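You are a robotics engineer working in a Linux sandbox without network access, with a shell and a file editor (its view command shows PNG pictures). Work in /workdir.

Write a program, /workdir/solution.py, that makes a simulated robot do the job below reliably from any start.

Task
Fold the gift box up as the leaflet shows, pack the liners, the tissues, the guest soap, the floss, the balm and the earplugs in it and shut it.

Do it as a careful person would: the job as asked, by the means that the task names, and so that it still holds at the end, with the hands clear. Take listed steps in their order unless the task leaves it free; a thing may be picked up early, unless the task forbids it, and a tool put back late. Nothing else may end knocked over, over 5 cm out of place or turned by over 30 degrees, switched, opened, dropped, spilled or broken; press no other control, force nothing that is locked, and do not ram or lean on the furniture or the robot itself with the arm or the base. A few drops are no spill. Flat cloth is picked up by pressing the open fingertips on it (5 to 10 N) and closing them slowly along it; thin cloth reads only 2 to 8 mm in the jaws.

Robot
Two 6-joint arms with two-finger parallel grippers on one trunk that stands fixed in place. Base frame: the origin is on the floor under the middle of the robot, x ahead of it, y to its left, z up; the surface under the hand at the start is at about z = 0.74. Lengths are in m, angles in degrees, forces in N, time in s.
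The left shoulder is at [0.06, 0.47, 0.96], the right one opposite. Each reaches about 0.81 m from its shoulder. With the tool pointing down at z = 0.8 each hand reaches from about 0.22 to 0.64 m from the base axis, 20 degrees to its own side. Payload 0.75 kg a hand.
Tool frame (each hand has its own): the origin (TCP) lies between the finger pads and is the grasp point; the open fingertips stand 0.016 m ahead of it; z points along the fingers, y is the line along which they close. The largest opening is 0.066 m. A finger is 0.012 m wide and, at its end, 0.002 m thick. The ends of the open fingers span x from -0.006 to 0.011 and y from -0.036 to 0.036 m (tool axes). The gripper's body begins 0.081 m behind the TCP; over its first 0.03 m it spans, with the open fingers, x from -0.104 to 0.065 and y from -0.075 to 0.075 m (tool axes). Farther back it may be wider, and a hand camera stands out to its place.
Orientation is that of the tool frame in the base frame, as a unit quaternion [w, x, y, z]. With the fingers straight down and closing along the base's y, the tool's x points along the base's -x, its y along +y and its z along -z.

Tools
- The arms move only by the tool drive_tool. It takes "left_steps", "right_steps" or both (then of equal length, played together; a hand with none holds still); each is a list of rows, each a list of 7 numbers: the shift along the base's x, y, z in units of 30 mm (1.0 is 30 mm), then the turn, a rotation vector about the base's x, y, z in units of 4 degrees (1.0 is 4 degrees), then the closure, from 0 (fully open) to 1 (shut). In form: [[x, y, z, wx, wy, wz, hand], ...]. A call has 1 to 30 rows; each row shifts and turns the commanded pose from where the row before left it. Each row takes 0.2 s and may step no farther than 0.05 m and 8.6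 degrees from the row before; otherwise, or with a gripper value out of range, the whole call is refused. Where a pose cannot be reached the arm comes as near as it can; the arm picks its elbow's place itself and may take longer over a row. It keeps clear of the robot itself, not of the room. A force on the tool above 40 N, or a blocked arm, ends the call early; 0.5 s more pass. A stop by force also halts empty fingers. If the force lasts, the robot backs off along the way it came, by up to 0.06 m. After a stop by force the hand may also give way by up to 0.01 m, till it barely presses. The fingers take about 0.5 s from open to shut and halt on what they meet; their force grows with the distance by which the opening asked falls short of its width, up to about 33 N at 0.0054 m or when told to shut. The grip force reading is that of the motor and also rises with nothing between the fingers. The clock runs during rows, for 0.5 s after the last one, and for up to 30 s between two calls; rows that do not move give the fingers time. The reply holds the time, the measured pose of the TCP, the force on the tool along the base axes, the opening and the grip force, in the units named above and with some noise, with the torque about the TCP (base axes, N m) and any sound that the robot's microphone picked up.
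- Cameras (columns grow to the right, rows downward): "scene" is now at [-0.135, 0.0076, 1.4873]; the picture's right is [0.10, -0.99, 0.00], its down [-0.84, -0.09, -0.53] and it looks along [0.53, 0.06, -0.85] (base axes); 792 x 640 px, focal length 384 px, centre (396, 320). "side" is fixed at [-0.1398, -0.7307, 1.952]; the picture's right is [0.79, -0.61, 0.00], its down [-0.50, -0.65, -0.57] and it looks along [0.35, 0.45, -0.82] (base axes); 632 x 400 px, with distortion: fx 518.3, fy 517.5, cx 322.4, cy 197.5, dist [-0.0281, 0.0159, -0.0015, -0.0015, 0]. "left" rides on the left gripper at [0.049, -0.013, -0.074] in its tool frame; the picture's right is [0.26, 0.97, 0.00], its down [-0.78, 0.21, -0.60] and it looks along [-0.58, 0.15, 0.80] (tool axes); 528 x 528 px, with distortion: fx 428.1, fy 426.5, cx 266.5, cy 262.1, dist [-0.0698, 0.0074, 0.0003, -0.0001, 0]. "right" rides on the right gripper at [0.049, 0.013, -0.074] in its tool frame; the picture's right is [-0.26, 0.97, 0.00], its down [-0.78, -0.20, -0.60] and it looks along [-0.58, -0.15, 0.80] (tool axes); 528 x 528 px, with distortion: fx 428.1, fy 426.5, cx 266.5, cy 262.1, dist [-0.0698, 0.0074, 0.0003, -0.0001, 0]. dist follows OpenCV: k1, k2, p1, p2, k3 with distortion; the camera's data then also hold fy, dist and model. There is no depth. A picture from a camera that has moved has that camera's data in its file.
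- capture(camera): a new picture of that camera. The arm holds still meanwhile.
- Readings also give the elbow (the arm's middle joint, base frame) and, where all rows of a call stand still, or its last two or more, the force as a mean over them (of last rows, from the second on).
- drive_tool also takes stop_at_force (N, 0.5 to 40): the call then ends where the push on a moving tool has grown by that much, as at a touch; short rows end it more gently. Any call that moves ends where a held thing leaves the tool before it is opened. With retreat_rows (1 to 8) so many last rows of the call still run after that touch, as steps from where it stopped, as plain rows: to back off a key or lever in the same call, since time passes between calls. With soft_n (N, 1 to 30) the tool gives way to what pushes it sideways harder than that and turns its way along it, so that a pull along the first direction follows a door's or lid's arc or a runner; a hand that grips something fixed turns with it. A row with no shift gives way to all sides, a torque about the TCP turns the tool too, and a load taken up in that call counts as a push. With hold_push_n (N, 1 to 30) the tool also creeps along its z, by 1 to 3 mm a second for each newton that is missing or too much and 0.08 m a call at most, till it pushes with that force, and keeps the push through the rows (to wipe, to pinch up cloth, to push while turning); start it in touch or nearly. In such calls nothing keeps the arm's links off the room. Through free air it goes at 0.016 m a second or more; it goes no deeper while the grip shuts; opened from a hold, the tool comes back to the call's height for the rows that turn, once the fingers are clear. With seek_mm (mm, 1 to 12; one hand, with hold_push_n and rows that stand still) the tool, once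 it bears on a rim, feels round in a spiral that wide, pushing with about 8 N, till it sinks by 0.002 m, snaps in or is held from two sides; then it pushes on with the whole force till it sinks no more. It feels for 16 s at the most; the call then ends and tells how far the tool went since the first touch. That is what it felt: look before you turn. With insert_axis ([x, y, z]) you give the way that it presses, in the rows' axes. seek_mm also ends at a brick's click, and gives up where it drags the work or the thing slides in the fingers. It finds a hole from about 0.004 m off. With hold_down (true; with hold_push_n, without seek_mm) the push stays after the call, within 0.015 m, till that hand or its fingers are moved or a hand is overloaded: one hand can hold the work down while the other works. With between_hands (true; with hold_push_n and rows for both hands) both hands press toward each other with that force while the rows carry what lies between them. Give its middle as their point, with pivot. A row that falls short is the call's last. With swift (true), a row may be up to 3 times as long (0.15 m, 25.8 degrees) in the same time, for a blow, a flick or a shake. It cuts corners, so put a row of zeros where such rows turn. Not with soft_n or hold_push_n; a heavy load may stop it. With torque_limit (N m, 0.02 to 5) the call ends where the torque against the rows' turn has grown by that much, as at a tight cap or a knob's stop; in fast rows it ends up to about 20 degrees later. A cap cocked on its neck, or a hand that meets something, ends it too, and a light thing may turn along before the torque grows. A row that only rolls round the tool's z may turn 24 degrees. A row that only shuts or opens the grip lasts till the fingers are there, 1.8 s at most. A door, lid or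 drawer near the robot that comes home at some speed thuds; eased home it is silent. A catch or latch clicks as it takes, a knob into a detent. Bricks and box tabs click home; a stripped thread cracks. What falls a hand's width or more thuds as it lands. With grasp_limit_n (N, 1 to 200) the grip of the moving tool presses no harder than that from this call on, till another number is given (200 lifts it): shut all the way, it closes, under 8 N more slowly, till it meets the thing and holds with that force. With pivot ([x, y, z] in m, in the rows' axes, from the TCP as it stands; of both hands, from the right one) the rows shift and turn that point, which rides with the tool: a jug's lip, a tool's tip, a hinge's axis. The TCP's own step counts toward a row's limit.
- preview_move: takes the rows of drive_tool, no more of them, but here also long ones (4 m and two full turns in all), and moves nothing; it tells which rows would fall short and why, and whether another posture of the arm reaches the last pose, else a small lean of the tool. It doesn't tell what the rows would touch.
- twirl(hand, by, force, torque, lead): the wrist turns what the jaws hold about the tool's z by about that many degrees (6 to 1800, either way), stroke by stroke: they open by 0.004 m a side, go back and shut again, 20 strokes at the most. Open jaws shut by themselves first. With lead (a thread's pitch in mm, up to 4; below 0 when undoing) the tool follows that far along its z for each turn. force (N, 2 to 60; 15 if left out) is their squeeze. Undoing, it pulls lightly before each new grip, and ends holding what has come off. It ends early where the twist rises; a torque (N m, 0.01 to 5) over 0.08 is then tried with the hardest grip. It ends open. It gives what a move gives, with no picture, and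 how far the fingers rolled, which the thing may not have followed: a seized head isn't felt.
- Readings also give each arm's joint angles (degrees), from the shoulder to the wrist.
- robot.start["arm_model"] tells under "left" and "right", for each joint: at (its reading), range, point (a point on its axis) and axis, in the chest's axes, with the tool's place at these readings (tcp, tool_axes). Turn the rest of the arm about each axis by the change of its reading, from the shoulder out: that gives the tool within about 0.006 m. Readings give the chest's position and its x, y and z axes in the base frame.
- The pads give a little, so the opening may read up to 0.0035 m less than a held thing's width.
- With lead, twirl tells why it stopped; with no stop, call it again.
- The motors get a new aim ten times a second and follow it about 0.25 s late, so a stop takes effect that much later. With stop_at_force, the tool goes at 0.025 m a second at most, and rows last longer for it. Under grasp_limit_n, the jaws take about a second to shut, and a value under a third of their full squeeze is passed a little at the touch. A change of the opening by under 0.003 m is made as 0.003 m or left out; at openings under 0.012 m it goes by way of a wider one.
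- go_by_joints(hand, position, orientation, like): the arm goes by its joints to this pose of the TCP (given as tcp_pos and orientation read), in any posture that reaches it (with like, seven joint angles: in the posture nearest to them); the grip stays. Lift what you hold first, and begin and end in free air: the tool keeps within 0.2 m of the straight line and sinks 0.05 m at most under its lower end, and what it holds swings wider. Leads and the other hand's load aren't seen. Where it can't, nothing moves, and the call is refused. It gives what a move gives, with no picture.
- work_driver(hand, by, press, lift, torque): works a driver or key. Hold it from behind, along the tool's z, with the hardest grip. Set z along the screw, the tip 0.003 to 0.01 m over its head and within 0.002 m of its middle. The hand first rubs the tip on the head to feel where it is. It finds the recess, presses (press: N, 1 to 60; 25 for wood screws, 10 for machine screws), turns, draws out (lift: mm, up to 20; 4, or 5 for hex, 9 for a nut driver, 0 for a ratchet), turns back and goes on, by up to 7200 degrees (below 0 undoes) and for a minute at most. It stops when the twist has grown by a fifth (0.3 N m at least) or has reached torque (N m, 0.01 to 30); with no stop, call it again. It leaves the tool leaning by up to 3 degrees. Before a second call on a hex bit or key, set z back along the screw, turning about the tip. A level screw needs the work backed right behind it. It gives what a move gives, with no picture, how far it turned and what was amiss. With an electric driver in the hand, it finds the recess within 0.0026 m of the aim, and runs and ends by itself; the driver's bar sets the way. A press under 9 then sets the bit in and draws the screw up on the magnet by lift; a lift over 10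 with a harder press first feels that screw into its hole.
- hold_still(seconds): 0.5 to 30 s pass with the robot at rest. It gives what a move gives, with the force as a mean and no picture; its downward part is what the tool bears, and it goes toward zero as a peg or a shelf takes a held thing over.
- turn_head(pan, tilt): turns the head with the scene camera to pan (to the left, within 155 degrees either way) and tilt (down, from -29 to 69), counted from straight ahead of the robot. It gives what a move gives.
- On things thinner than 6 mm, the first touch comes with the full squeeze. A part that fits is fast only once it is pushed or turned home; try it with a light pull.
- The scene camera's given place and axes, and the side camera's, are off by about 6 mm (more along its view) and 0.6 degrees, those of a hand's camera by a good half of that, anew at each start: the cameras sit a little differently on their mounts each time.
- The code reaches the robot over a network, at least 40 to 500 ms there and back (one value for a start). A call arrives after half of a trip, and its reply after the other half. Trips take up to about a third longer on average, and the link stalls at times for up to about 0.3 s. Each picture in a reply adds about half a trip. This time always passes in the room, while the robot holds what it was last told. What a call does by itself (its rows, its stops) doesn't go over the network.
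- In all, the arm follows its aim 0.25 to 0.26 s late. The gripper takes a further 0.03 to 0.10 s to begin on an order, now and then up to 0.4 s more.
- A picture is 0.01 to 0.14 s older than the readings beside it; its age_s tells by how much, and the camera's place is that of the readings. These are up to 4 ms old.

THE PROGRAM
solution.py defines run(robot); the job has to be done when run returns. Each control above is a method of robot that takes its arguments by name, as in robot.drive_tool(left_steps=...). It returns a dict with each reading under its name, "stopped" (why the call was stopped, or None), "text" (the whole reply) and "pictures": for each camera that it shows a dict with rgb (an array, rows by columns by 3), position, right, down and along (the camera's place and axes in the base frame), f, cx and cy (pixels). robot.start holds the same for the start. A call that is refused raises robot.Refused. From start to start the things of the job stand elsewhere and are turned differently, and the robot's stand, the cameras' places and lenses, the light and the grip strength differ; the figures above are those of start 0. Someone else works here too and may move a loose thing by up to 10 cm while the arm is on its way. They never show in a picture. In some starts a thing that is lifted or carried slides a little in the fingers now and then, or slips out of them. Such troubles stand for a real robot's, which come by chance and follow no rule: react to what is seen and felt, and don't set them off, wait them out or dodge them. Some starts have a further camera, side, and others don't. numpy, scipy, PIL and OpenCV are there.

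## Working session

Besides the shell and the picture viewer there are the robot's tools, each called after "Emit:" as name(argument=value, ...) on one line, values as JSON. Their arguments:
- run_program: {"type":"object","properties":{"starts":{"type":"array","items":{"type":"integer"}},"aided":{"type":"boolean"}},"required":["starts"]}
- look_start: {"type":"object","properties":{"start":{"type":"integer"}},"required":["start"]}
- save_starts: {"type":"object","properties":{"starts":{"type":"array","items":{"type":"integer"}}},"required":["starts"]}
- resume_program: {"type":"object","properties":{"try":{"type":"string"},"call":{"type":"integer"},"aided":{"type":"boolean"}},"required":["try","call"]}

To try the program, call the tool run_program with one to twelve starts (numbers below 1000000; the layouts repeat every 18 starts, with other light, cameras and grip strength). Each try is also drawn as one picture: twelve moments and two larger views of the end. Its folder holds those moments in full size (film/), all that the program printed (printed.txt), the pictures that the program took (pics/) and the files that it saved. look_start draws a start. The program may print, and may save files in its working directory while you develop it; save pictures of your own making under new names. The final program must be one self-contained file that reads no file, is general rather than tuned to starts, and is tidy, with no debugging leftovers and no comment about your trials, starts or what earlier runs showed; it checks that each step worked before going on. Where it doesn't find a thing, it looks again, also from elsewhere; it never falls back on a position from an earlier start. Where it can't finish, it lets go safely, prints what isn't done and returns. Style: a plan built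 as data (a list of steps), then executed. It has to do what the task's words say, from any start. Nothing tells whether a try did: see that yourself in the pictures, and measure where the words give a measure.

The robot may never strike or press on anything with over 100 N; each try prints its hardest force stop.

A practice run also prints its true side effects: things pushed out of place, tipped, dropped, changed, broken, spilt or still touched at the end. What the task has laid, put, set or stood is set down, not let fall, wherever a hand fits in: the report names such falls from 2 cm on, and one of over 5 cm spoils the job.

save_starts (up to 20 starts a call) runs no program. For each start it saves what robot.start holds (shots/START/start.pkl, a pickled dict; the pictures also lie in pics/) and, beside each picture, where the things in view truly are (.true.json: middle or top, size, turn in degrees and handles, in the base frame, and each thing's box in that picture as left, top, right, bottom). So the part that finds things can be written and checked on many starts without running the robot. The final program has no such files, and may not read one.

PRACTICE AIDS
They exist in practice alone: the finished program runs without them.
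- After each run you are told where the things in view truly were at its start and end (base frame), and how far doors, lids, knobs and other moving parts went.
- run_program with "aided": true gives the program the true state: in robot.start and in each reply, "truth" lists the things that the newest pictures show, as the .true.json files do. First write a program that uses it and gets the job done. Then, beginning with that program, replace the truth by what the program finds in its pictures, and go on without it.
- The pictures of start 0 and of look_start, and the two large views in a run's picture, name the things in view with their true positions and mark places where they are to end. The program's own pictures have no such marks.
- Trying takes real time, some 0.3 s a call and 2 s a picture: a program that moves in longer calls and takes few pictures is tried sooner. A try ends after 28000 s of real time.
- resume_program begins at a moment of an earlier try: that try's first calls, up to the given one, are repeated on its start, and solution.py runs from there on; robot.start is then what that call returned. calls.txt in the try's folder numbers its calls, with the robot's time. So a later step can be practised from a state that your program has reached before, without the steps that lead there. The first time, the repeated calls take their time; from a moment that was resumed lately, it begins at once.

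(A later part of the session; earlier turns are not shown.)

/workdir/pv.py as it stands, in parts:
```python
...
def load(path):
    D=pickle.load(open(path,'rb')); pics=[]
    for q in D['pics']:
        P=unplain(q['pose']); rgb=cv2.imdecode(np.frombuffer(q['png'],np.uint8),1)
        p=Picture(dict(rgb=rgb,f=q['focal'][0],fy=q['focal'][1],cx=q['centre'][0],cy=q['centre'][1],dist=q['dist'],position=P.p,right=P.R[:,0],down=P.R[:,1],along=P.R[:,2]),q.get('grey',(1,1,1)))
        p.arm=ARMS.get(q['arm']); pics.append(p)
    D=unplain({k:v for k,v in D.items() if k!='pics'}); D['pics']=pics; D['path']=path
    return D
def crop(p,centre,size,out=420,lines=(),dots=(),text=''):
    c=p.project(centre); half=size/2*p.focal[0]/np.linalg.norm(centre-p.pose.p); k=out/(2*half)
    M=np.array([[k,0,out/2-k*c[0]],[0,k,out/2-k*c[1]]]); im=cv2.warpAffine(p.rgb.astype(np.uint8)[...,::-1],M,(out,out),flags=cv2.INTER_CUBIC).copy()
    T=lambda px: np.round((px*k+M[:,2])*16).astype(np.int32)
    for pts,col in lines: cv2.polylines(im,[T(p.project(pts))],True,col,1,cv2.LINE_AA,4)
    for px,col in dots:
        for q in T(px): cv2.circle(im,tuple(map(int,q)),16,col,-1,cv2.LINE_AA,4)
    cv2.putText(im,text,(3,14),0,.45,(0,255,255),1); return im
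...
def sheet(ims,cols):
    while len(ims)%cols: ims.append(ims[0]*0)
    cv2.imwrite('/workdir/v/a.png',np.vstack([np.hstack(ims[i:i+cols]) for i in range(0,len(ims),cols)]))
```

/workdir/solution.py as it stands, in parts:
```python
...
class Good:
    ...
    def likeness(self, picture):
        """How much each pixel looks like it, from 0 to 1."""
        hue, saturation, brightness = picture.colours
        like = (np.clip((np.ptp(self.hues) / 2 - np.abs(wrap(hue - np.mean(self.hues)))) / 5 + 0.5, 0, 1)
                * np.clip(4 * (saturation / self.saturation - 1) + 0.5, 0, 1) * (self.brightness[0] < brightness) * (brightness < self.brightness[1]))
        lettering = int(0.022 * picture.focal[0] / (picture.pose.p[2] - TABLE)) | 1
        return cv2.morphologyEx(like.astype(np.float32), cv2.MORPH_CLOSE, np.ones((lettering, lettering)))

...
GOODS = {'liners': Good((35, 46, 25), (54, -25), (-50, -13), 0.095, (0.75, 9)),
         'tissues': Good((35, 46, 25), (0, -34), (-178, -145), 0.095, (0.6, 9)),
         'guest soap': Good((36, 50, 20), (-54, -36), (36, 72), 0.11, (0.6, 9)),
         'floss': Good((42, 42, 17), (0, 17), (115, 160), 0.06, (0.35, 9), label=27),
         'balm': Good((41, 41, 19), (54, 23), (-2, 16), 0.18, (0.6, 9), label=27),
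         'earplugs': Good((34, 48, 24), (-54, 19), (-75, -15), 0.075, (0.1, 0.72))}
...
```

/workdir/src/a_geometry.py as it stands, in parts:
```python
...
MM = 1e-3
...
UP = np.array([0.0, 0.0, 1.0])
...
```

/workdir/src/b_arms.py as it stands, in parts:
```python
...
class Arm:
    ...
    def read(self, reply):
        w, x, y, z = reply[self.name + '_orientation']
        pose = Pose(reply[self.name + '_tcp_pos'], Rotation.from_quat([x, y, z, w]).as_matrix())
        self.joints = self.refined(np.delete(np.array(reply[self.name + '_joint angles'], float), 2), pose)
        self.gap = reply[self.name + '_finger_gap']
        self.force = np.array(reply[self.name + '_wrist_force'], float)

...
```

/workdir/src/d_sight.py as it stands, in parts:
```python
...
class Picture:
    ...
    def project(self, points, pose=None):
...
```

Emit:
run_program(starts=[18,21,24,29], aided=true)

```text
start 18: the program ran to its end; ended at 1204 s after 426 calls; force stops 0; side effects: none; picture: runs/114_start18/film.png
truly, at the start (base frame, m): gift box middle [0.419, -0.243, 0.741], turned 168.0 degrees; liners middle [0.346, 0.209, 0.757], turned -12.0 degrees; gift box inside top [0.418, -0.245, 0.743], turned 168.0 degrees; tissues middle [0.406, 0.116, 0.757], turned -8.0 degrees; guest soap middle [0.329, 0.133, 0.754], turned -16.0 degrees; floss middle [0.498, 0.176, 0.752], turned -107.0 degrees; balm middle [0.422, 0.192, 0.753], turned -92.0 degrees; earplugs middle [0.482, 0.1, 0.756], turned -10.0 degrees; goods tray middle [0.414, 0.154, 0.746], turned -102.0 degrees; gift box right front ear middle [0.317, -0.116, 0.741], turned to -0.0 degrees (shut 90.0, open 0.0); gift box right side middle [0.295, -0.217, 0.741], turned to 0.0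 degrees (shut 90.0, open 0.0); gift box front wall middle [0.44, -0.144, 0.741], turned to -0.0 degrees (shut 90.0, open 0.0); gift box wall top middle [0.446, -0.116, 0.741], turned to -0.0 degrees (shut 90.0, open 0.0); gift box inner wall middle [0.452, -0.089, 0.741], turned to -0.0 degrees (shut 90.0, open 0.0); gift box right back ear middle [0.273, -0.316, 0.741], turned to 0.0 degrees (shut 90.0, open 0.0); gift box back wall middle [0.397, -0.343, 0.741], turned to -0.0 degrees (shut 90.0, open 0.0)
truly, at the end (base frame, m): gift box middle [0.327, -0.093, 0.741], turned 179.0 degrees; liners middle [0.381, -0.112, 0.756], turned 88.0 degrees; gift box inside top [0.327, -0.094, 0.743], turned 179.0 degrees; tissues middle [0.325, -0.12, 0.756], turned 88.0 degrees; guest soap middle [0.27, -0.125, 0.753], turned 90.0 degrees; floss middle [0.325, -0.074, 0.751], turned 179.0 degrees; balm middle [0.382, -0.056, 0.752], turned -138.0 degrees; earplugs middle [0.271, -0.072, 0.755], turned 89.0 degrees; gift box wall top middle [0.327, -0.019, 0.792], turned to 82.7 degrees (shut 90.0, open 0.0); gift box right front ear middle [0.255, -0.018, 0.767], turned to 89.6 degrees (shut 90.0, open 0.0); gift box lid flap middle [0.327, -0.027, 0.774], turned to 88.2 degrees (shut 90.0, open 0.0); gift box front wall middle [0.327, -0.016, 0.767], turned to 89.5 degrees (shut 90.0, open 0.0); gift box inner wall middle [0.327, -0.023, 0.768], turned to 96.4 degrees (shut 90.0, open 0.0); gift box lid middle [0.327, -0.1, 0.793], turned to 91.3 degrees (shut 90.0, open 0.0); gift box right lid wing middle [0.229, -0.095, 0.774], turned to 89.1 degrees (shut 90.0, open 0.0); gift box right side middle [0.225, -0.091, 0.767], turned to 89.4 degrees (shut 90.0, open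 0.0)
truly, parts that move: gift box right front ear turns from 90 (shut) to 0 (open) degrees: -0 at the start, -24.1 to 107.9 on the way, 89.6 at the end; gift box right side turns from 90 (shut) to 0 (open) degrees: 0 at the start, -0.1 to 146.4 on the way, 89.4 at the end; gift box front wall turns from 90 (shut) to 0 (open) degrees: -0 at the start, -0.1 to 90.4 on the way, 89.5 at the end; gift box wall top turns from 90 (shut) to 0 (open) degrees: -0 at the start, -0.3 to 113.6 on the way, 82.7 at the end; gift box inner wall turns from 90 (shut) to 0 (open) degrees: -0 at the start, -0 to 110.4 on the way, 96.4 at the end; gift box right back ear turns from 90 (shut) to 0 (open) degrees: 0 at the start, -24.4 to 108.2 on the way, 90 at the end; gift box back wall turns from 90 (shut) to 0 (open) degrees: -0 at the start, -1.6 to 90.5 on the way, 90.5 at the end; gift box lid turns from 90 (shut) to 0 (open) degrees: 0 at the start, -1.8 to 91.3 on the way, 91.3 at the end

start 21: the program ran to its end; ended at 1034 s after 370 calls; force stops 0; side effects: none; picture: runs/114_start21/film.png
truly, at the start (base frame, m): gift box middle [0.428, -0.247, 0.741], turned -175.0 degrees; liners middle [0.352, 0.158, 0.757], turned -13.0 degrees; gift box inside top [0.429, -0.248, 0.743], turned -175.0 degrees; tissues middle [0.411, 0.065, 0.757], turned -9.0 degrees; guest soap middle [0.335, 0.082, 0.754], turned -17.0 degrees; floss middle [0.504, 0.124, 0.752], turned -108.0 degrees; balm middle [0.428, 0.141, 0.753], turned -93.0 degrees; earplugs middle [0.487, 0.048, 0.756], turned -11.0 degrees; gift box right front ear middle [0.294, -0.155, 0.741], turned to -0.0 degrees (shut 90.0, open 0.0); gift box wall top middle [0.418, -0.117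, 0.741], turned to -0.0 degrees (shut 90.0, open 0.0); gift box inner wall middle [0.416, -0.089, 0.741], turned to -0.0 degrees (shut 90.0, open 0.0); gift box front wall middle [0.42, -0.145, 0.741], turned to -0.0 degrees (shut 90.0, open 0.0); gift box right side middle [0.302, -0.257, 0.741], turned to 0.0 degrees (shut 90.0, open 0.0); goods tray middle [0.419, 0.103, 0.746], turned -103.0 degrees; gift box left front ear middle [0.546, -0.134, 0.741], turned to -0.0 degrees (shut 90.0, open 0.0); gift box right back ear middle [0.311, -0.358, 0.741], turned to 0.0 degrees (shut 90.0, open 0.0)
truly, at the end (base frame, m): gift box middle [0.319, -0.113, 0.741], turned 179.0 degrees; liners middle [0.37, -0.135, 0.756], turned 90.0 degrees; gift box inside top [0.319, -0.115, 0.743], turned 179.0 degrees; tissues middle [0.411, 0.065, 0.757], turned -9.0 degrees; guest soap middle [0.335, 0.082, 0.754], turned -17.0 degrees; floss middle [0.504, 0.124, 0.752], turned -108.0 degrees; balm middle [0.428, 0.141, 0.753], turned -93.0 degrees; earplugs middle [0.487, 0.048, 0.756], turned -11.0 degrees; gift box lid flap middle [0.316, -0.365, 0.837], turned to 75.0 degrees (shut 90.0, open 0.0); gift box left lid wing middle [0.412, -0.299, 0.808], turned to 94.4 degrees (shut 90.0, open 0.0); gift box wall top middle [0.319, -0.04, 0.792], turned to 81.5 degrees (shut 90.0, open 0.0); gift box right front ear middle [0.247, -0.039, 0.767], turned to 89.6 degrees (shut 90.0, open 0.0); gift box front wall middle [0.319, -0.037, 0.767], turned to 89.5 degrees (shut 90.0, open 0.0); gift box lid middle [0.316, -0.302, 0.789], turned to -1.5 degrees (shut 90.0, open 0.0); gift box inner wall middle [0.319, -0.044, 0.768], turned to 97.5 degrees (shut 90.0, open 0.0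); gift box left front ear middle [0.392, -0.041, 0.767], turned to 89.6 degrees (shut 90.0, open 0.0)
truly, parts that move: gift box right front ear turns from 90 (shut) to 0 (open) degrees: -0 at the start, -30.7 to 106.7 on the way, 89.6 at the end; gift box wall top turns from 90 (shut) to 0 (open) degrees: -0 at the start, -0.4 to 117.4 on the way, 81.5 at the end; gift box inner wall turns from 90 (shut) to 0 (open) degrees: -0 at the start, -0 to 109.8 on the way, 97.5 at the end; gift box front wall turns from 90 (shut) to 0 (open) degrees: -0 at the start, -0.2 to 90.4 on the way, 89.5 at the end; gift box right side turns from 90 (shut) to 0 (open) degrees: 0 at the start, -0.1 to 148.9 on the way, 89.8 at the end; gift box left front ear turns from 90 (shut) to 0 (open) degrees: -0 at the start, -70.3 to 102.3 on the way, 89.6 at the end; gift box right back ear turns from 90 (shut) to 0 (open) degrees: 0 at the start, -31.2 to 108.4 on the way, 87.6 at the end; gift box right lid wing turns from 90 (shut) to 0 (open) degrees: 0 at the start, 0 to 99.5 on the way, 87.5 at the end

start 24: the program ran to its end; ended at 756 s after 255 calls; force stops 0; side effects: none; picture: runs/114_start24/film.png
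truly, at the start (base frame, m): gift box middle [0.397, -0.096, 0.741], turned -159.0 degrees; liners middle [0.52, 0.298, 0.757], turned -101.0 degrees; gift box inside top [0.398, -0.097, 0.743], turned -159.0 degrees; tissues middle [0.43, 0.235, 0.757], turned -97.0 degrees; guest soap middle [0.444, 0.312, 0.754], turned -105.0 degrees; floss middle [0.492, 0.144, 0.752], turned 164.0 degrees; balm middle [0.506, 0.221, 0.753], turned 179.0 degrees; earplugs middle [0.415, 0.158, 0.756], turned -99.0 degrees; gift box right front ear middle [0.243, -0.044, 0.741], turned to -0.0 degrees (shut 90.0, open 0.0); gift box front wall middle [0.361, 0.0, 0.741], turned to -0.0 degrees (shut 90.0, open 0.0); gift box wall top middle [0.351, 0.026, 0.741], turned to -0.0 degrees (shut 90.0, open 0.0); gift box inner wall middle [0.342, 0.052, 0.741], turned to -0.0 degrees (shut 90.0, open 0.0); gift box right side middle [0.278, -0.14, 0.741], turned to 0.0 degrees (shut 90.0, open 0.0); goods tray middle [0.468, 0.228, 0.746], turned 169.0 degrees; gift box left front ear middle [0.48, 0.045, 0.741], turned to -0.0 degrees (shut 90.0, open 0.0); gift box right back ear middle [0.314, -0.235, 0.741], turned to 0.0 degrees (shut 90.0, open 0.0)
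truly, at the end (base frame, m): gift box middle [0.339, -0.125, 0.741], turned 172.0 degrees; liners middle [0.52, 0.298, 0.757], turned -101.0 degrees; gift box inside top [0.339, -0.127, 0.743], turned 172.0 degrees; tissues middle [0.43, 0.235, 0.757], turned -97.0 degrees; guest soap middle [0.444, 0.312, 0.754], turned -105.0 degrees; floss middle [0.492, 0.144, 0.752], turned 164.0 degrees; balm middle [0.506, 0.221, 0.753], turned 179.0 degrees; earplugs middle [0.415, 0.158, 0.756], turned -99.0 degrees; gift box inner wall middle [0.353, -0.036, 0.802], turned to 25.6 degrees (shut 90.0, open 0.0); gift box left back ear middle [0.401, -0.209, 0.766], turned to 89.6 degrees (shut 90.0, open 0.0); gift box wall top middle [0.355, -0.017, 0.782], turned to 61.9 degrees (shut 90.0, open 0.0); gift box right front ear middle [0.278, -0.042, 0.767], turned to 88.8 degrees (shut 90.0, open 0.0); gift box left lid wing middle [0.425, -0.342, 0.742], turned to 0.3 degrees (shut 90.0, open 0.0); gift box front wall middle [0.353, -0.033, 0.76], turned to 47.4 degrees (shut 90.0, open 0.0); gift box left side middle [0.44, -0.14, 0.767], turned to 90.8 degrees (shut 90.0, open 0.0); gift box back wall middle [0.325, -0.226, 0.742], turned to 0.1 degrees (shut 90.0, open 0.0)
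truly, parts that move: gift box right front ear turns from 90 (shut) to 0 (open) degrees: -0 at the start, -30.4 to 104.4 on the way, 88.8 at the end; gift box front wall turns from 90 (shut) to 0 (open) degrees: -0 at the start, -0.5 to 86.1 on the way, 47.4 at the end; gift box wall top turns from 90 (shut) to 0 (open) degrees: -0 at the start, -0.3 to 114.9 on the way, 61.9 at the end; gift box inner wall turns from 90 (shut) to 0 (open) degrees: -0 at the start, -0 to 54.5 on the way, 25.6 at the end; gift box right side turns from 90 (shut) to 0 (open) degrees: 0 at the start, -0.1 to 148.8 on the way, 89.2 at the end; gift box left front ear turns from 90 (shut) to 0 (open) degrees: -0 at the start, -56.1 to 104.4 on the way, 89.4 at the end; gift box right back ear turns from 90 (shut) to 0 (open) degrees: 0 at the start, -30.9 to 108.7 on the way, 88.8 at the end; gift box right lid wing turns from 90 (shut) to 0 (open) degrees: 0 at the start, 0 to 1.4 on the way, 1.3 at the end

start 29: the program ran to its end; ended at 1161 s after 425 calls; force stops 0; side effects: none; picture: runs/114_start29/film.png
truly, at the start (base frame, m): gift box middle [0.344, -0.209, 0.741], turned -152.0 degrees; liners middle [0.395, 0.086, 0.757], turned 95.0 degrees; gift box inside top [0.344, -0.211, 0.743], turned -152.0 degrees; tissues middle [0.466, 0.171, 0.757], turned 99.0 degrees; guest soap middle [0.473, 0.093, 0.754], turned 91.0 degrees; floss middle [0.381, 0.241, 0.752], turned 0.0 degrees; balm middle [0.388, 0.163, 0.753], turned 15.0 degrees; earplugs middle [0.459, 0.248, 0.756], turned 97.0 degrees; gift box front wall middle [0.296, -0.119, 0.741], turned to -0.0 degrees (shut 90.0, open 0.0); gift box wall top middle [0.282, -0.094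, 0.741], turned to -0.0 degrees (shut 90.0, open 0.0); gift box inner wall middle [0.269, -0.07, 0.741], turned to -0.0 degrees (shut 90.0, open 0.0); gift box left front ear middle [0.407, -0.059, 0.741], turned to -0.0 degrees (shut 90.0, open 0.0); goods tray middle [0.427, 0.167, 0.746], turned 5.0 degrees; gift box left side middle [0.455, -0.15, 0.741], turned to 0.0 degrees (shut 90.0, open 0.0); gift box right side middle [0.232, -0.269, 0.741], turned to 0.0 degrees (shut 90.0, open 0.0); gift box back wall middle [0.391, -0.299, 0.741], turned to -0.0 degrees (shut 90.0, open 0.0)
truly, at the end (base frame, m): gift box middle [0.318, -0.085, 0.741], turned 178.0 degrees; liners middle [0.373, -0.107, 0.756], turned -92.0 degrees; gift box inside top [0.318, -0.087, 0.743], turned 178.0 degrees; tissues middle [0.317, -0.115, 0.756], turned 85.0 degrees; guest soap middle [0.263, -0.114, 0.753], turned -90.0 degrees; floss middle [0.318, -0.061, 0.751], turned 88.0 degrees; balm middle [0.375, -0.057, 0.752], turned -24.0 degrees; earplugs middle [0.264, -0.055, 0.755], turned -91.0 degrees; gift box wall top middle [0.321, -0.012, 0.792], turned to 83.0 degrees (shut 90.0, open 0.0); gift box front wall middle [0.321, -0.008, 0.767], turned to 89.5 degrees (shut 90.0, open 0.0); gift box inner wall middle [0.32, -0.016, 0.768], turned to 96.1 degrees (shut 90.0, open 0.0); gift box lid flap middle [0.32, -0.02, 0.769], turned to 86.7 degrees (shut 90.0, open 0.0); gift box lid middle [0.318, -0.092, 0.791], turned to 93.0 degrees (shut 90.0, open 0.0); gift box right lid wing middle [0.222, -0.086, 0.772], turned to 92.5 degrees (shut 90.0, open 0.0); gift box right side middle [0.217, -0.082, 0.767], turned to 89.6 degrees (shut 90.0, open 0.0); gift box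 left front ear middle [0.393, -0.014, 0.767], turned to 89.6 degrees (shut 90.0, open 0.0)
truly, parts that move: gift box front wall turns from 90 (shut) to 0 (open) degrees: -0 at the start, -0.3 to 90.5 on the way, 89.5 at the end; gift box wall top turns from 90 (shut) to 0 (open) degrees: -0 at the start, -0.4 to 111 on the way, 83 at the end; gift box inner wall turns from 90 (shut) to 0 (open) degrees: -0 at the start, -0 to 110 on the way, 96.1 at the end; gift box left front ear turns from 90 (shut) to 0 (open) degrees: -0 at the start, -67.9 to 106.1 on the way, 89.6 at the end; gift box left side turns from 90 (shut) to 0 (open) degrees: 0 at the start, 0 to 159.4 on the way, 89.4 at the end; gift box right side turns from 90 (shut) to 0 (open) degrees: 0 at the start, -0.1 to 145.1 on the way, 89.6 at the end; gift box back wall turns from 90 (shut) to 0 (open) degrees: -0 at the start, -3.5 to 90.5 on the way, 90.5 at the end; gift box right lid wing turns from 90 (shut) to 0 (open) degrees: 0 at the start, 0 to 165.1 on the way, 92.5 at the end
```

```bash
cd /workdir; W=700 ./lg 4
```

```text
#### 114_start18

== 0 (#0):surveyed [ 415.9 -241. ] -12.0 off [-2.7 2.1] 0.2 tray [414. 158.] 78 
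== 1 (#38): | #46 t91 q0.87 334,-227,-3 | #58 t132 q0.85 331,-223,-3 side+ 15
== 2 (#58): | #70 t179 q0.92 328,-220,-4 side+ 95 fe+ -43 be+ -39
== 3 (#70): | #81 t208 q0.92 414,-231,-0 side+ 90 | #93 t247 q0.89 411,-233,-0 side+ 88 side- 18
== 4 (#93): | #105 t293 q0.94 412,-229,1 side- 87 fe- -10 be- -10
== 5 (#105): | #116 t322 q0.95 380,-221,0 | #128 t355 q0.95 378,-217,0 side- 81 be- 90
== 6 (#128): | #142 t405 q0.95 377,-213,0 side- 80 fe- 88
== 7 (#142): | #153 t433 q0.95 363,-221,0 side- 88 | #165 t467 q0.94 361,-216,0 side+ 87 be+ 89
== 8 (#165): | #178 t515 q0.95 360,-215,0 side+ 88 fe+ 88
== 9 (#178): | #189 t543 q0.95 363,-226,-0 | #202 t588 q0.95 363,-224,0 front 30 side+ 91
== 10 (#202): | #210 t614 q0.96 363,-237,1 front 13 rim 62
== 11 (#210): | #221 t643 q0.95 328,-136,-10 ~lock #226 e[1 2 0] F[-6 11 6] g56 [3 1] 0 front 47 rim 94 inner 4 fe+ 87 fe- 86 ~lock #229 e[-2 2 0] F[-9 22 12] g34 [6 2] 0 front 88 rim 97 inner 51 fe+ 90 fe- 90 g12.9 g8.5 #234 drive_tool: heard: click, click | #241 t694 q0.90 334,-137,-11 front 90 rim 82 inner 99 side+ 91 fe+ 96 side- 91 fe- 96(90!)
== 12 (#241):
== 13 (#241): | #252 t722 q0.97 398,-130,-1 fe+ 90 fe- 90 | #266 t769 q0.96 398,-130,-1 back 33 lid 4(0!)
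== 14 (#266): | #282 t831 q0.96 396,-127,-1 back 30 lid 0 wing+ 89
== 15 (#282): F#284 l[ 15 -18 24] | #298 t890 q0.95 393,-122,-1 back 27 lid 1 wing- 89
== 16 (#298): | #311 t934 q0.94 394,-123,-1 back 22 lid 2(-2!) flap 73
== 17 (#311): | #322 t964 q0.94 323,-106,-0 goods #326 t972 in 0 goods #335 t996 in 1 [ 56. -23.]
== 18 (#335): goods #347 t1023 in 2 [ -3. -28.]
== 19 (#347): goods #356 t1048 in 3 MISSING tissues [-56. -36.]
== 20 (#356): goods #365 t1069 in 4 MISSING tissues [-3. 15.]
== 21 (#365): goods #374 t1089 in 5 MISSING tissues balm[5. 0.] [59. 33.]
== 22 (#374):pack the earplugs: the earplugs is not in the fingers | #384 t1111 q0.93 3s 322,-106,-0 goods #388 t1122 in 5 MISSING tissues balm[5. 0.] goods #397 t1146 in 6 MISSING tissues balm[5. 0.] [-52. 18.]
== 23 (#397): | #401 t1153 q0.90 322,-106,-0 ~ #405 e[0 1 0] F[ 0 -1 -6] g66 [ 0 -2] 0 lid 4 flap 75 ~ #407 e[1 4 1] F[-6 -7 0] g24 [ 0 -2] 0 lid 12 flap 132 ~ #410 e[1 3 2] F[-3 -7 2] g24 [ 0 -3] 0 back 90 lid 32 flap 131 ~ #412 e[1 3 2] F[ -4 -10 2] g24 [ 0 -2] 0 lid 43 flap 131 ~ #414 e[0 3 2] F[ -4 -13 2] g24 [-1 -3] 0 lid 62 flap 130 ~ #416 e[0 3 2] F[ -6 -20 4] g24 [-1 -4] 0 lid 80 flap 128 ~ #418 e[2 1 3] F[ 5 15 -1] g42 [1 7] 0 lid 84 flap 97 ~ #420 e[0 1 0] F[ 3 11 -2] g51 [ 1 15] 0 lid 91 flap 89 | #426 t1203 q0.92 324,-92,-0 back 89 lid 89 flap 84(88!) wing+ 92 side- 102(89!) wing- 92
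== 24 (#426):END #426
#### 114_start21

== 0 (#0):surveyed [ 435.4 -243.2] 5.5 off [7. 3.3] 0.8 tray [426. 106.] 78 
== 1 (#38): | #46 t78 q0.86 337,-233,2 F#49 l[-14 22 24] | #57 t110 q0.86 334,-231,1 side+ 15
== 2 (#57): | #69 t155 q0.93 330,-229,0 side+ 95 fe+ -39 be+ -38
== 3 (#69): | #80 t183 q0.92 416,-231,0 side+ 90 | #92 t220 q0.88 417,-233,0 side+ 88 side- 19
== 4 (#92): | #104 t266 q0.95 420,-232,2 side- 89 fe- -14 be- -15
== 5 (#104): | #115 t294 q0.96 381,-223,0 | #127 t326 q0.97 378,-218,0 side- 85 be- 90
== 6 (#127): | #141 t374 q0.97 379,-217,1 side- 84 fe- 88
== 7 (#141): | #152 t401 q0.96 365,-222,0 side- 90 | #164 t434 q0.97 363,-217,0 side+ 84 be+ 89
== 8 (#164): | #177 t481 q0.96 363,-218,0 side+ 87 fe+ 87
== 9 (#177): | #190 t525 q0.95 365,-219,1 front 30 side+ 91
== 10 (#190): | #198 t550 q0.96 365,-227,1 front 13 rim 62
== 11 (#198): | #209 t578 q0.95 330,-150,-9 ~lock #214 e[ 1 0 -2] F[-6 12 7] g56 [3 2] 0 front 44 rim 100 inner 5 fe+ 86 fe- 86 F#216 l[-11 29 15] ~lock #217 e[-3 0 1] F[-11 29 15] g36 [6 1] 0 front 88 rim 97 inner 49 fe+ 90 fe- 90 g15.5 g8.6 #222 drive_tool: heard: click, click | #229 t626 q0.90 336,-151,-11 front 90 rim 62(81!) inner 116(98!) side+ 91 side- 90
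== 12 (#229):
== 13 (#229): | #240 t655 q0.96 400,-133,-0 rim 81 inner 98 | #254 t700 q0.95 399,-132,0 back 30 lid 4(-0!)
== 14 (#254): | #270 t759 q0.96 397,-129,-0 back 30 lid -1 wing+ 73 #274 drive_tool: stopped in row 21 (right hand): the held thing left the tool | #283 t799 q0.92 396,-124,-1 back 28 lid -0 wing+ 95
== 15 (#283): | #299 t856 q0.90 393,-120,-0 back 25 lid 0 wing- 88
== 16 (#299): | #312 t898 q0.90 393,-121,-1 back 20 lid 3(-2!) flap 73
== 17 (#312): | #323 t926 q0.90 323,-110,0 goods #327 t934 in 0pack the liners: the liners is not in the fingers | #337 t954 q0.90 323,-110,0 goods #341 t962 in 0 goods #350 t986 in 0 liners[51. 60.] NOT AT HOVER liners goods #355 t999 in 0 liners[50. 60.] NOT AT HOVER liners goods #360 t1012 in 0 liners[50. 61.] NOT AT HOVER liners goods #365 t1025 in 0 liners[50. 60.]pack the liners: the liners does not show from close by | #370 t1033 q0.89 323,-110,0 GAVE UP
#### 114_start24

== 0 (#0):surveyed [ 396.8 -101.9] 19.8 off [-0.1 -6.3] -0.8 tray [474. 222.] -12 
== 1 (#38): | #46 t93 q0.93 329,-231,2 | #58 t134 q0.90 327,-228,1 side+ 18
== 2 (#58): | #70 t182 q0.98 325,-226,0 side+ 93 fe+ -30 be+ -29
== 3 (#70): | #81 t212 q0.96 419,-232,0 | #93 t251 q0.93 421,-233,-0 side+ 89 side- 17
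== 4 (#93): | #105 t298 q0.97 424,-232,1 side- 89 fe- -14 be- -14
== 5 (#105): | #116 t327 q0.97 382,-222,0 | #128 t362 q0.97 379,-219,-0 side- 85 be- 91
== 6 (#128): | #142 t412 q0.97 380,-218,0 side- 82 fe- 90
== 7 (#142): | #153 t441 q0.96 366,-222,-0 side- 90 | #165 t475 q0.96 365,-218,-0 side+ 82 be+ 91
== 8 (#165): | #178 t524 q0.95 363,-217,-1 side+ 85 fe+ 90
== 9 (#178): | #191 t570 q0.97 365,-218,0 front 30 side+ 91
== 10 (#191): | #199 t596 q0.97 365,-228,0 front 12 rim 63
== 11 (#199): | #210 t626 q0.97 332,-137,-9 ~lock #215 e[-1 1 1] F[-5 10 6] g56 [2 1] 0 front 46 rim 93 inner 4 fe+ 89 fe- 88 ~lock #218 e[-4 1 0] F[-8 21 10] g41 [5 5] 0 front 86 rim 83 inner 50 fe+ 89 fe- 89 | #225 t668 q0.94 334,-133,-9 front 47 rim 85(62!) inner -2(26!) side+ 91 side- 90 ~lock #230 e[-2 1 0] F[-5 7 5] g58 [3 1] 0 front 56 rim 66 inner 26 fe+ 89 fe- 89 ~lock #233 e[2 5 0] F[-5 20 10] g42 [4 2] 0 front 75 rim 59 inner 29 fe+ 89 fe- 89 | #240 t712 q0.95 336,-131,-9 front 47 rim 80(62!) inner 3(26!) side+ 92 side- 90 ~lock #245 e[-2 0 -1] F[-6 9 5] g61 [3 1] 0 front 57 rim 66 inner 26 fe+ 89 fe- 89 ~lock #248 e[3 4 0] F[-7 21 12] g42 [4 2] 0 front 76 rim 59 inner 28 fe+ 89 f
#### 114_start29

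== 0 (#0):surveyed [ 344.8 -211.2] 27.8 off [ 1.2 -2.2] -0.2 tray [430. 166.] 6 
== 1 (#38): | #46 t84 q0.89 326,-233,5 | #54 t102 q0.89 327,-231,1 | #66 t141 q0.90 323,-227,-0 side+ 15
== 2 (#66): | #78 t186 q0.95 321,-226,-1 side+ 95 fe+ -38 be+ -36
== 3 (#78): | #89 t215 q0.92 414,-231,-0 side+ 90 | #101 t252 q0.90 410,-233,0 side+ 87 side- 18
== 4 (#101): | #113 t298 q0.97 411,-230,1 side- 87 fe- -8 be- -8
== 5 (#113): | #124 t324 q0.97 378,-223,0 | #136 t357 q0.98 377,-219,0 side- 81 be- 89
== 6 (#136): | #150 t405 q0.98 376,-216,1 side- 79 fe- 89
== 7 (#150): | #161 t432 q0.98 362,-221,-0 side- 87 | #173 t464 q0.98 361,-218,-0 side+ 89 be+ 89
== 8 (#173): | #186 t511 q0.96 359,-217,-1 side+ 87 fe+ 88
== 9 (#186): | #199 t555 q0.95 354,-216,-0 front 30 side+ 90
== 10 (#199): | #207 t580 q0.96 354,-232,0 front 14 rim 58
== 11 (#207): | #218 t608 q0.94 325,-137,-10 ~lock #223 e[-3 2 0] F[-4 9 6] g56 [ 1 -1] 0 front 46 rim 91 inner 4 fe+ 87 fe- 87 ~lock #226 e[-3 3 0] F[-5 15 10] g29 [5 1] -2 front 89 rim 97 inner 58 fe+ 90 fe- 90 g10.8 g8.4 #232 drive_tool: heard: click, click g8.6 | #241 t663 q0.91 328,-137,-11 front 90 rim 85(82!) inner 96 side+ 91 side- 90
== 12 (#241):
== 13 (#241): | #252 t691 q0.96 394,-129,-0 rim 81 | #266 t736 q0.95 386,-132,-1 back 32 lid 4(0!)
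== 14 (#266): | #277 t765 q0.95 395,-132,0 | #293 t824 q0.95 392,-127,-1 back 32 lid -1 wing+ 90
== 15 (#293): #302 drive_tool: stopped in row 21 (right hand): the held thing left the tool | #311 t883 q0.93 390,-125,-1 back 30 lid -0 wing- 92
== 16 (#311): | #324 t925 q0.91 391,-127,-1 back 21 lid 3(-2!) flap 73
== 17 (#324): | #335 t955 q0.90 323,-108,-0 goods #339 t962 in 0 goods #349 t988 in 1 [ 53. -21.]
== 18 (#349): goods #358 t1008 in 2 liners[-5. -2.] [ -4. -31.]
== 19 (#358): goods #368 t1034 in 3 [-54. -32.]
== 20 (#368): goods #377 t1057 in 4 [ 1. 21.]
== 21 (#377): goods #386 t1078 in 5 [59. 25.]
== 22 (#386): goods #396 t1105 in 6 [-54. 25.]
== 23 (#396): | #400 t1111 q0.87 321,-102,-0 ~ #404 e[ 1 -1 -1] F[ 1 -2 -8] g66 [ 0 -3] 0 lid 4 flap 75 ~ #406 e[2 0 1] F[-5 -7 1] g24 [ 0 -3] 0 lid 10 flap 135 ~ #409 e[2 0 2] F[-4 -8 1] g24 [ 0 -2] 0 back 90 lid 30 flap 134 ~ #411 e[2 1 2] F[ -3 -10 1] g24 [ 0 -2] 0 back 90 lid 42 flap 134 ~ #413 e[1 1 2] F[ -4 -13 2] g24 [ 0 -2] 0 lid 61 flap 133 ~ #415 e[0 0 2] F[ -5 -19 4] g24 [-2 -3] 0 lid 80 flap 132 ~ #417 e[ 2 -2 1] F[ 5 16 -1] g42 [0 9] -1 lid 85 flap 106 ~ #419 e[ 1 -2 -1] F[ 4 9 -2] g54 [ 0 16] -1 lid 94 flap 86 | #425 t1160 q0.85 3s 319,-88,-2 back 90 lid 87(93!) flap 71(87!) wing+ 92 be- 82 wing- 92
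== 24 (#425):END #425
```

```bash
cd /workdir && ls runs/114_start21/see_3[2-7]*; python3 - <<'E'
exec(open('pv.py').read())
ims=[]
for n in (327,328,341,342,350,351):
    for f in glob.glob('runs/114_start21/see_%03d.pkl'%n)+glob.glob('runs/114_start21/see_%03d.pkl'%(n+1)):
        D=load(f); print(f,D['kind'],{k:np.round(v.p[:2]/MM) for k,v in D['goods'].items()}, {k:np.round(v.p[:2]/MM) for k,v in D.get('found',{}).items() if k=='liners'})
E
sed -n 323,352p runs/114_start21/calls.txt | tr '\n' ';'; cat pv.py | head -40
```

```text
runs/114_start21/see_323.pkl
runs/114_start21/see_327.pkl
runs/114_start21/see_329.pkl
runs/114_start21/see_337.pkl
runs/114_start21/see_341.pkl
runs/114_start21/see_343.pkl
runs/114_start21/see_350.pkl
runs/114_start21/see_352.pkl
runs/114_start21/see_355.pkl
runs/114_start21/see_357.pkl
runs/114_start21/see_360.pkl
runs/114_start21/see_362.pkl
runs/114_start21/see_365.pkl
runs/114_start21/see_370.pkl
runs/114_start21/see_327.pkl goods {'liners': array([354., 160.]), 'tissues': array([414.,  68.]), 'guest soap': array([338.,  84.]), 'floss': array([506., 128.]), 'balm': array([430., 144.]), 'earplugs': array([490.,  52.])} {'liners': array([352., 160.])}
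runs/114_start21/see_329.pkl hover {'liners': array([370., 140.]), 'tissues': array([414.,  68.]), 'guest soap': array([338.,  84.]), 'floss': array([506., 128.]), 'balm': array([430., 144.]), 'earplugs': array([490.,  52.])} {}
runs/114_start21/see_341.pkl goods {'liners': array([385., 133.]), 'tissues': array([414.,  68.]), 'guest soap': array([338.,  84.]), 'floss': array([506., 128.]), 'balm': array([430., 144.]), 'earplugs': array([490.,  52.])} {'liners': array([383., 133.])}
runs/114_start21/see_343.pkl hover {'liners': array([385., 133.]), 'tissues': array([414.,  68.]), 'guest soap': array([338.,  84.]), 'floss': array([506., 128.]), 'balm': array([430., 144.]), 'earplugs': array([490.,  52.])} {}
runs/114_start21/see_350.pkl goods {'liners': array([ 376., -132.]), 'tissues': array([414.,  68.]), 'guest soap': array([338.,  84.]), 'floss': array([506., 128.]), 'balm': array([430., 144.]), 'earplugs': array([490.,  52.])} {'liners': array([427., -72.])}
runs/114_start21/see_352.pkl hover {'liners': array([ 376., -132.]), 'tissues': array([414.,  68.]), 'guest soap': array([338.,  84.]), 'floss': array([506., 128.]), 'balm': array([430., 144.]), 'earplugs': array([490.,  52.])} {}
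323 926.7 s capture;324 932.1 s drive_tool;325 934.1 s drive_tool;326 934.1 s capture;327 934.3 s capture;328 938.0 s drive_tool;329 938.1 s capture;330 943.2 s drive_tool;331 945.4 s drive_tool;332 946.6 s drive_tool;333 947.8 s drive_tool;334 953.6 s drive_tool;335 953.7 s capture;336 953.8 s capture;337 954.0 s capture;338 960.4 s drive_tool;339 962.4 s drive_tool;340 962.5 s capture;341 962.6 s capture;342 966.5 s drive_tool;343 966.5 s capture;344 970.6 s drive_tool;345 976.2 s drive_tool;346 978.1 s drive_tool;347 980.5 s drive_tool;348 985.5 s drive_tool;349 985.6 s capture;350 985.8 s capture;351 993.5 s drive_tool;352 993.6 s capture;# perception test helpers
import glob,json
exec(''.join(open(f).read() for f in sorted(glob.glob('/workdir/src/[a-x]*_*.py'))))
log=lambda *a: print(*a,flush=True)
ARMS={n:Arm(n) for n in('left','right')}
def load(path):
    D=pickle.load(open(path,'rb')); pics=[]
    for q in D['pics']:
        P=unplain(q['pose']); rgb=cv2.imdecode(np.frombuffer(q['png'],np.uint8),1)
        p=Picture(dict(rgb=rgb,f=q['focal'][0],fy=q['focal'][1],cx=q['centre'][0],cy=q['centre'][1],dist=q['dist'],position=P.p,right=P.R[:,0],down=P.R[:,1],along=P.R[:,2]),q.get('grey',(1,1,1)))
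        p.arm=ARMS.get(q['arm']); pics.append(p)
    D=unplain({k:v for k,v in D.items() if k!='pics'}); D['pics']=pics; D['path']=path
    return D
def crop(p,centre,size,out=420,lines=(),dots=(),text=''):
    c=p.project(centre); half=size/2*p.focal[0]/np.linalg.norm(centre-p.pose.p); k=out/(2*half)
    M=np.array([[k,0,out/2-k*c[0]],[0,k,out/2-k*c[1]]]); im=cv2.warpAffine(p.rgb.astype(np.uint8)[...,::-1],M,(out,out),flags=cv2.INTER_CUBIC).copy()
    T=lambda px: np.round((px*k+M[:,2])*16).astype(np.int32)
    for pts,col in lines: cv2.polylines(im,[T(p.project(pts))],True,col,1,cv2.LINE_AA,4)
    for px,col in dots:
        for q in T(px): cv2.circle(im,tuple(map(int,q)),16,col,-1,cv2.LINE_AA,4)
    cv2.putText(im,text,(3,14),0,.45,(0,255,255),1); return im
def wire(box,col=(0,255,0)): return [(f(PANELS[n][3]),col) for n,f in box.frames().items()]
def sheet(ims,cols):
    while len(ims)%cols: ims.append(ims[0]*0)
    cv2.imwrite('/workdir/v/a.png',np.vstack([np.hstack(ims[i:i+cols]) for i in range(0,len(ims),cols)]))
```

```bash
cd /workdir && cat > t57.py <<'E'
exec(open('pv.py').read())
ims=[]
for a in sys.argv[2:]:
    D=load('runs/'+a+'.pkl'); g=GOODS[sys.argv[1]]; c=D['goods'][sys.argv[1]].p
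    for p in D['pics']:
        ims.append(crop(p,c,.3,400,text=a)); like=g.likeness(p); rgb=p.rgb; p.rgb=np.dstack([like*255]*3); ims.append(crop(p,c,.3,400)); p.rgb=rgb
        h,s,b=p.colours; px=np.round(p.project(c+UP*g.size[2])).astype(int); w=(slice(px[1]-6,px[1]+7),slice(px[0]-6,px[0]+7))
        print(a,p.arm and p.arm.name,'hue',np.percentile(h[w],[20,50,80]),'sat',np.percentile(s[w],[20,50,80]).round(3)*100,'br',np.percentile(b[w],[20,50,80])*100,'grey',p.grey*100)
sheet(ims,4)
E
python3 t57.py liners 114_start21/see_350 114_start21/see_327 114_start21/see_329 114_start21/see_352; python3 t57.py liners 114_start21/see_350 114_start21/see_327 114_start21/see_329 114_start21/see_352 >/dev/null; sed -n 1,90p src/d_sight.py
```

```text
114_start21/see_350 None hue [-26.8 -23.7 -17.8] sat [10.3 13.8 16.9] br [147.4 160.4 165.3] grey [ 98.8 101.7  99.4]
114_start21/see_350 left hue [-150.2 -137.3 -129.6] sat [3.1 3.8 4.2] br [14.  14.3 24.7] grey [ 95.9 102.1 101.9]
114_start21/see_327 None hue [-25.9 -22.9 -21.8] sat [12.6 16.  19. ] br [149.4 158.1 164.3] grey [ 98.8 101.7  99.4]
114_start21/see_327 left hue [-26.3 -22.2 -21.8] sat [ 9.  17.6 21.8] br [145.  146.8 147.7] grey [ 95.9 102.1 101.9]
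114_start21/see_329 left hue [-53.2 -21.3 -20.8] sat [ 6.7 19.  23.4] br [ 55.4 119.5 142.7] grey [ 95.9 102.1 101.9]
114_start21/see_352 left hue [-21.6 -21.4 -21.3] sat [18.1 18.6 18.7] br [135.9 136.8 137. ] grey [ 95.9 102.1 101.9]

# ------------------------------------------------------------------- sight

CELL = 4 * MM


class Picture:
    """A camera's picture with its lens and its pose."""

    def __init__(self, data, grey=(1, 1, 1)):
        self.rgb, self.grey = np.asarray(data['rgb'])[..., :3].astype(np.float32), np.array(grey, np.float32)
        self.height, self.width = self.rgb.shape[:2]
        self.focal = np.array([data['f'], data.get('fy', data['f'])], float)
        self.centre = np.array([data['cx'], data['cy']], float)
        self.dist = np.array(data.get('dist', np.zeros(5)), float)
        axes = np.transpose([data['right'], data['down'], data['along']])
        self.given = self.believed = self.pose = Pose(data['position'], Rotation.from_matrix(axes).as_matrix())
        self.arm = self.joints = None
        soft = gaussian_filter(self.rgb, (0.6, 0.6, 0))
        self.bright = soft.max(2)
        self.red = 300 * (soft[..., 0] - soft[..., 1]) / (soft.sum(2) + 60)
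        shade = self.bright / np.percentile(self.bright, 85)
        dark = cv2.morphologyEx(((shade < 0.25) | (shade < 0.45) & (self.red < 27)).astype(np.uint8), cv2.MORPH_OPEN, np.ones((5, 5)))
        self.blind = cv2.dilate(dark, np.ones((5, 5), np.uint8))

    def project(self, points, pose=None):
        pose = pose or self.pose
        q = (np.asarray(points) - pose.p) @ pose.R
        depth = np.maximum(q[..., 2], 1e-3)
        x, y = np.clip(q[..., 0] / depth, -1.6, 1.6), np.clip(q[..., 1] / depth, -1.6, 1.6)
        k1, k2, p1, p2, k3 = self.dist
        r2 = x * x + y * y
        scale = 1 + r2 * (k1 + r2 * (k2 + r2 * k3))
        bent = np.stack([x * scale + 2 * p1 * x * y + p2 * (r2 + 2 * x * x),
                         y * scale + p1 * (r2 + 2 * y * y) + 2 * p2 * x * y], -1)
        return bent * self.focal + self.centre

    def on_plane(self, pixels, height):
        """Where the pixels' rays meet a level plane."""
        matrix = np.array([[self.focal[0], 0, self.centre[0]], [0, self.focal[1], self.centre[1]], [0, 0, 1]])
        flat = cv2.undistortPoints(np.asarray(pixels, float).reshape(-1, 1, 2), matrix, self.dist).reshape(-1, 2)
        rays = np.c_[flat, np.ones(len(flat))] @ self.pose.R.T
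        return self.pose.p + rays * ((height - self.pose.p[2]) / np.minimum(rays[:, 2:], -1e-3))

    def shows(self, pixels, margin=3):
        return np.all((pixels > margin) & (pixels < [self.width - 1 - margin, self.height - 1 - margin]), -1)

    def card_masks(self):
        """Pixels of the card's colour, and dark ones (the robot), behind which anything may be."""
        level = np.percentile(self.bright, 85)
        dark = cv2.morphologyEx((self.bright < 0.42 * level).astype(np.uint8), cv2.MORPH_OPEN, np.ones((5, 5)))
        red, green, blue = np.moveaxis(gaussian_filter(self.rgb, (1, 1, 0)), 2, 0)
        card = (self.red > 9) & (blue - green > -0.55 * (red - green)) & (dark == 0)
        return card, dark > 0

    def table_colour(self, blank):
        """The colour that the table has around the flat blank, which serves as this camera's grey."""
        pixels = self.project(blank(FLAT_EDGES[0] + 0.015 * FLAT_EDGES[1]))
        columns, rows = pixels[self.shows(pixels) & (sample(self.blind, pixels, 0) == 0)].astype(int).T
        colour = np.median(self.rgb[rows, columns], 0)
        return colour / colour.mean()

    def colours(self):
        """Each pixel's hue, its saturation, and its brightness beside the table's."""
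        red, green, blue = np.moveaxis(gaussian_filter(self.rgb, (0.6, 0.6, 0)) / self.grey, 2, 0)
        chroma = (red - green / 2 - blue / 2 + 0.866j * (green - blue)) / (red + green + blue + 30)
        return np.angle(chroma, deg=True), np.abs(chroma), self.bright / np.percentile(self.bright, 75)

    def from_above(self, image, xs, ys, height):
        """An image of this picture's size, laid out on a level plane."""
        pixels = self.project(np.stack([*np.meshgrid(xs, ys), np.full((len(ys), len(xs)), height)], -1))
        return (sample(image, pixels) * self.shows(pixels)).astype(np.float32)


def sample(image, pixels, order=1):
    return map_coordinates(image, [pixels[..., 1], pixels[..., 0]], order=order, mode='nearest')


def find_steps(image, pixels, normals, reach, blind=None):
    """The steepest fall of an image along each normal: where it is and how steep."""
    offsets = np.arange(-reach - 1, reach + 1.01, 0.25)
    probes = pixels[:, None] + normals[:, None] * offsets[None, :, None]
    values = sample(image, probes)
    fall = values[:, :-4] - values[:, 4:]
    if blind is not None:
        fall = fall * (sample(blind, probes[:, 2:-2], 0) == 0)
    best, peak = fall.argmax(1), fall.max(1)
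    near = np.abs(np.arange(fall.shape[1]) - best[:, None]) < 8
    weight = np.clip(fall - 0.6 * peak[:, None], 0, None) * near
```

View /workdir/v/a.png

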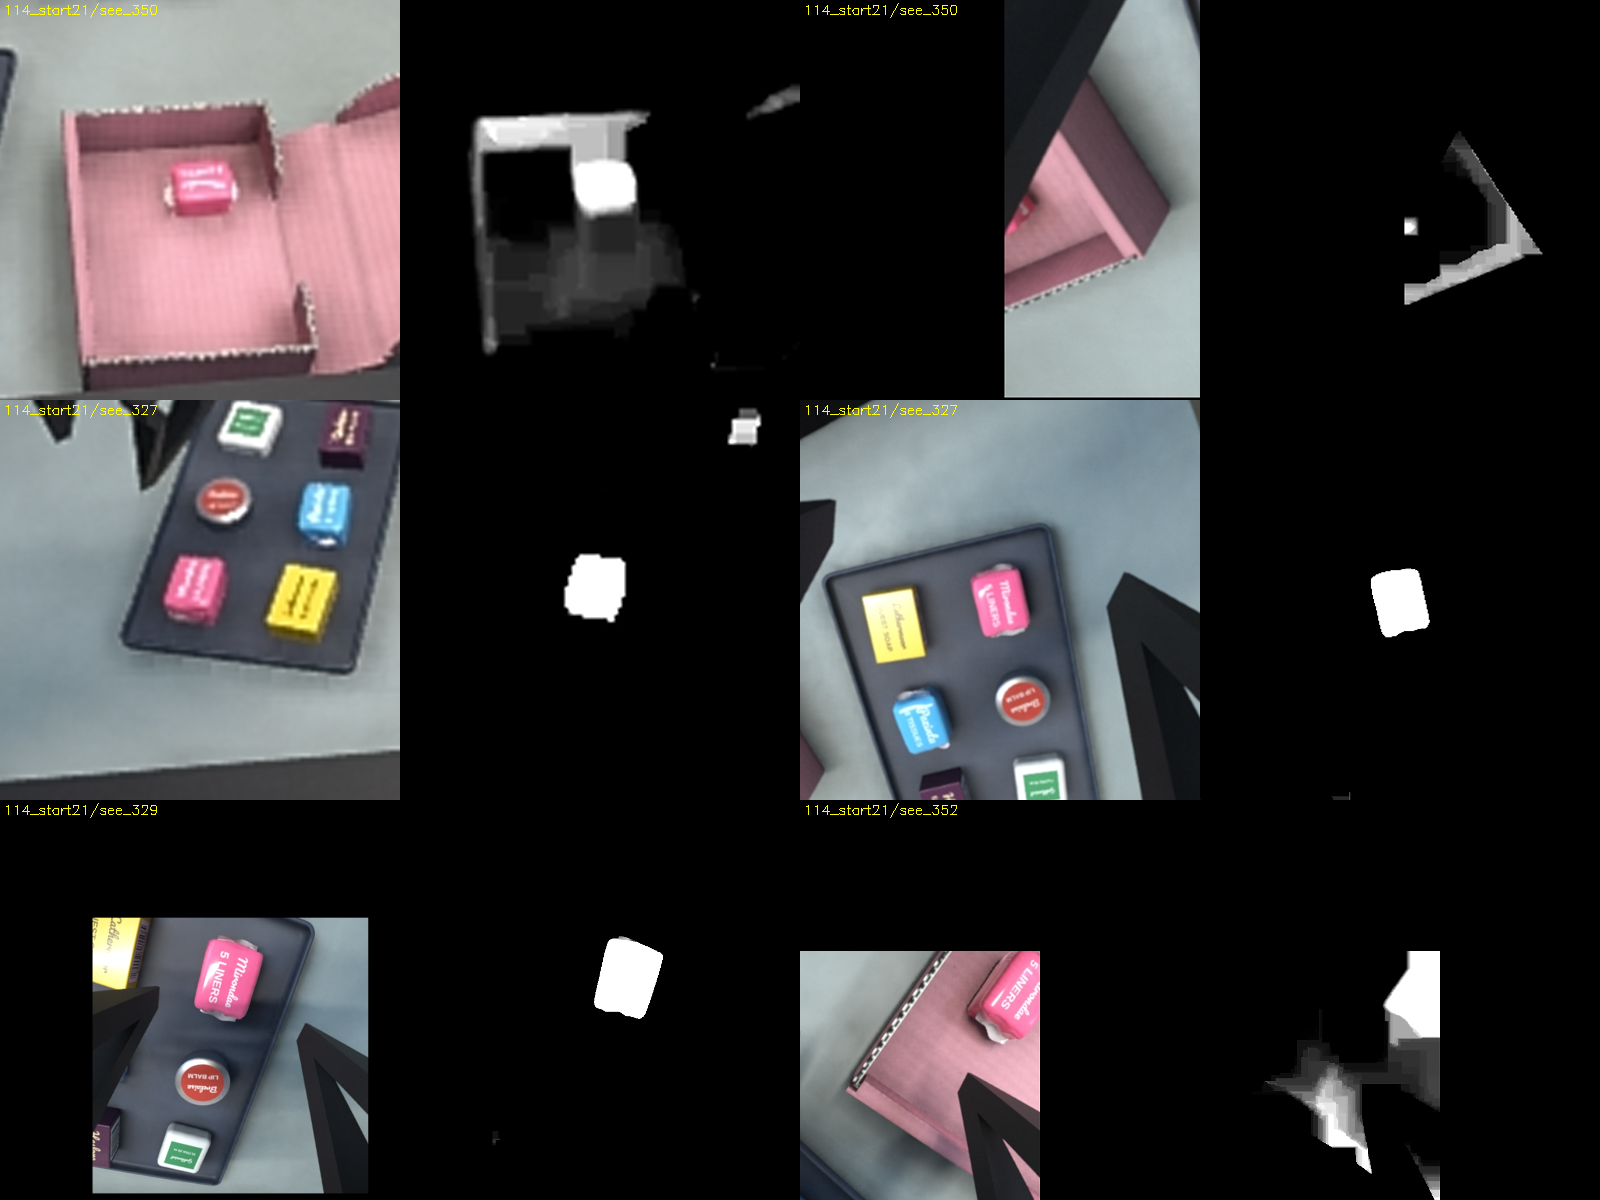

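```bash
cd /workdir && cat > t58.py <<'E'
exec(open('pv.py').read())
files=sorted(f for f in glob.glob('runs/*/see_*.pkl') if os.path.getsize(f)>1000 and int(f[5:8])>=80)
out=[]
for f in files:
    D0=pickle.load(open(f,'rb'))
    if D0['kind'] in('goods','hover'): out.append(f)
pickle.dump(out,open('goodsfiles.pkl','wb'))
import collections; print(collections.Counter(f.split('/')[1] for f in out))
E
python3 t58.py; python3 t57.py tissues 114_start18/see_356 114_start18/see_347 114_start18/see_397; grep -n "see_3[4-9]" -r runs/114_start18 -l | head -0; ls runs/114_start18/see_3[3-9]*
```

```text
Counter({'114_start18': 15, '096_start31': 14, '104_start35': 13, '105_start41': 13, '114_start29': 13, '087_start12': 12, '114_start21': 11})
114_start18/see_356 None hue [-170.6  -30.6  175.6] sat [4.6 6.8 8. ] br [113.6 130.5 133.4] grey [ 95.7 100.2 104.1]
114_start18/see_356 left hue [-153.  -148.3 -143.4] sat [4.  4.4 4.8] br [9.2 9.5 9.8] grey [ 90.9 101.3 107.6]
114_start18/see_347 None hue [-161.   -14.3  176.4] sat [4.3 5.8 7.4] br [114.  131.9 135. ] grey [ 95.7 100.2 104.1]
114_start18/see_347 left hue [-168.8 -165.2 -164.6] sat [ 5.4 12.3 17.6] br [134.6 136.9 139.2] grey [ 90.9 101.3 107.6]
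114_start18/see_397 None hue [-165.3  -11.8  175.9] sat [4.7 6.  7.5] br [111.8 130.7 133.7] grey [ 95.7 100.2 104.1]
114_start18/see_397 left hue [-155.4 -150.4 -146.4] sat [3.8 4.3 4.8] br [ 9.4  9.8 10.3] grey [ 90.9 101.3 107.6]
runs/114_start18/see_335.pkl
runs/114_start18/see_337.pkl
runs/114_start18/see_347.pkl
runs/114_start18/see_349.pkl
runs/114_start18/see_356.pkl
runs/114_start18/see_358.pkl
runs/114_start18/see_365.pkl
runs/114_start18/see_367.pkl
runs/114_start18/see_374.pkl
runs/114_start18/see_376.pkl
runs/114_start18/see_384.pkl
runs/114_start18/see_388.pkl
runs/114_start18/see_390.pkl
runs/114_start18/see_397.pkl
```

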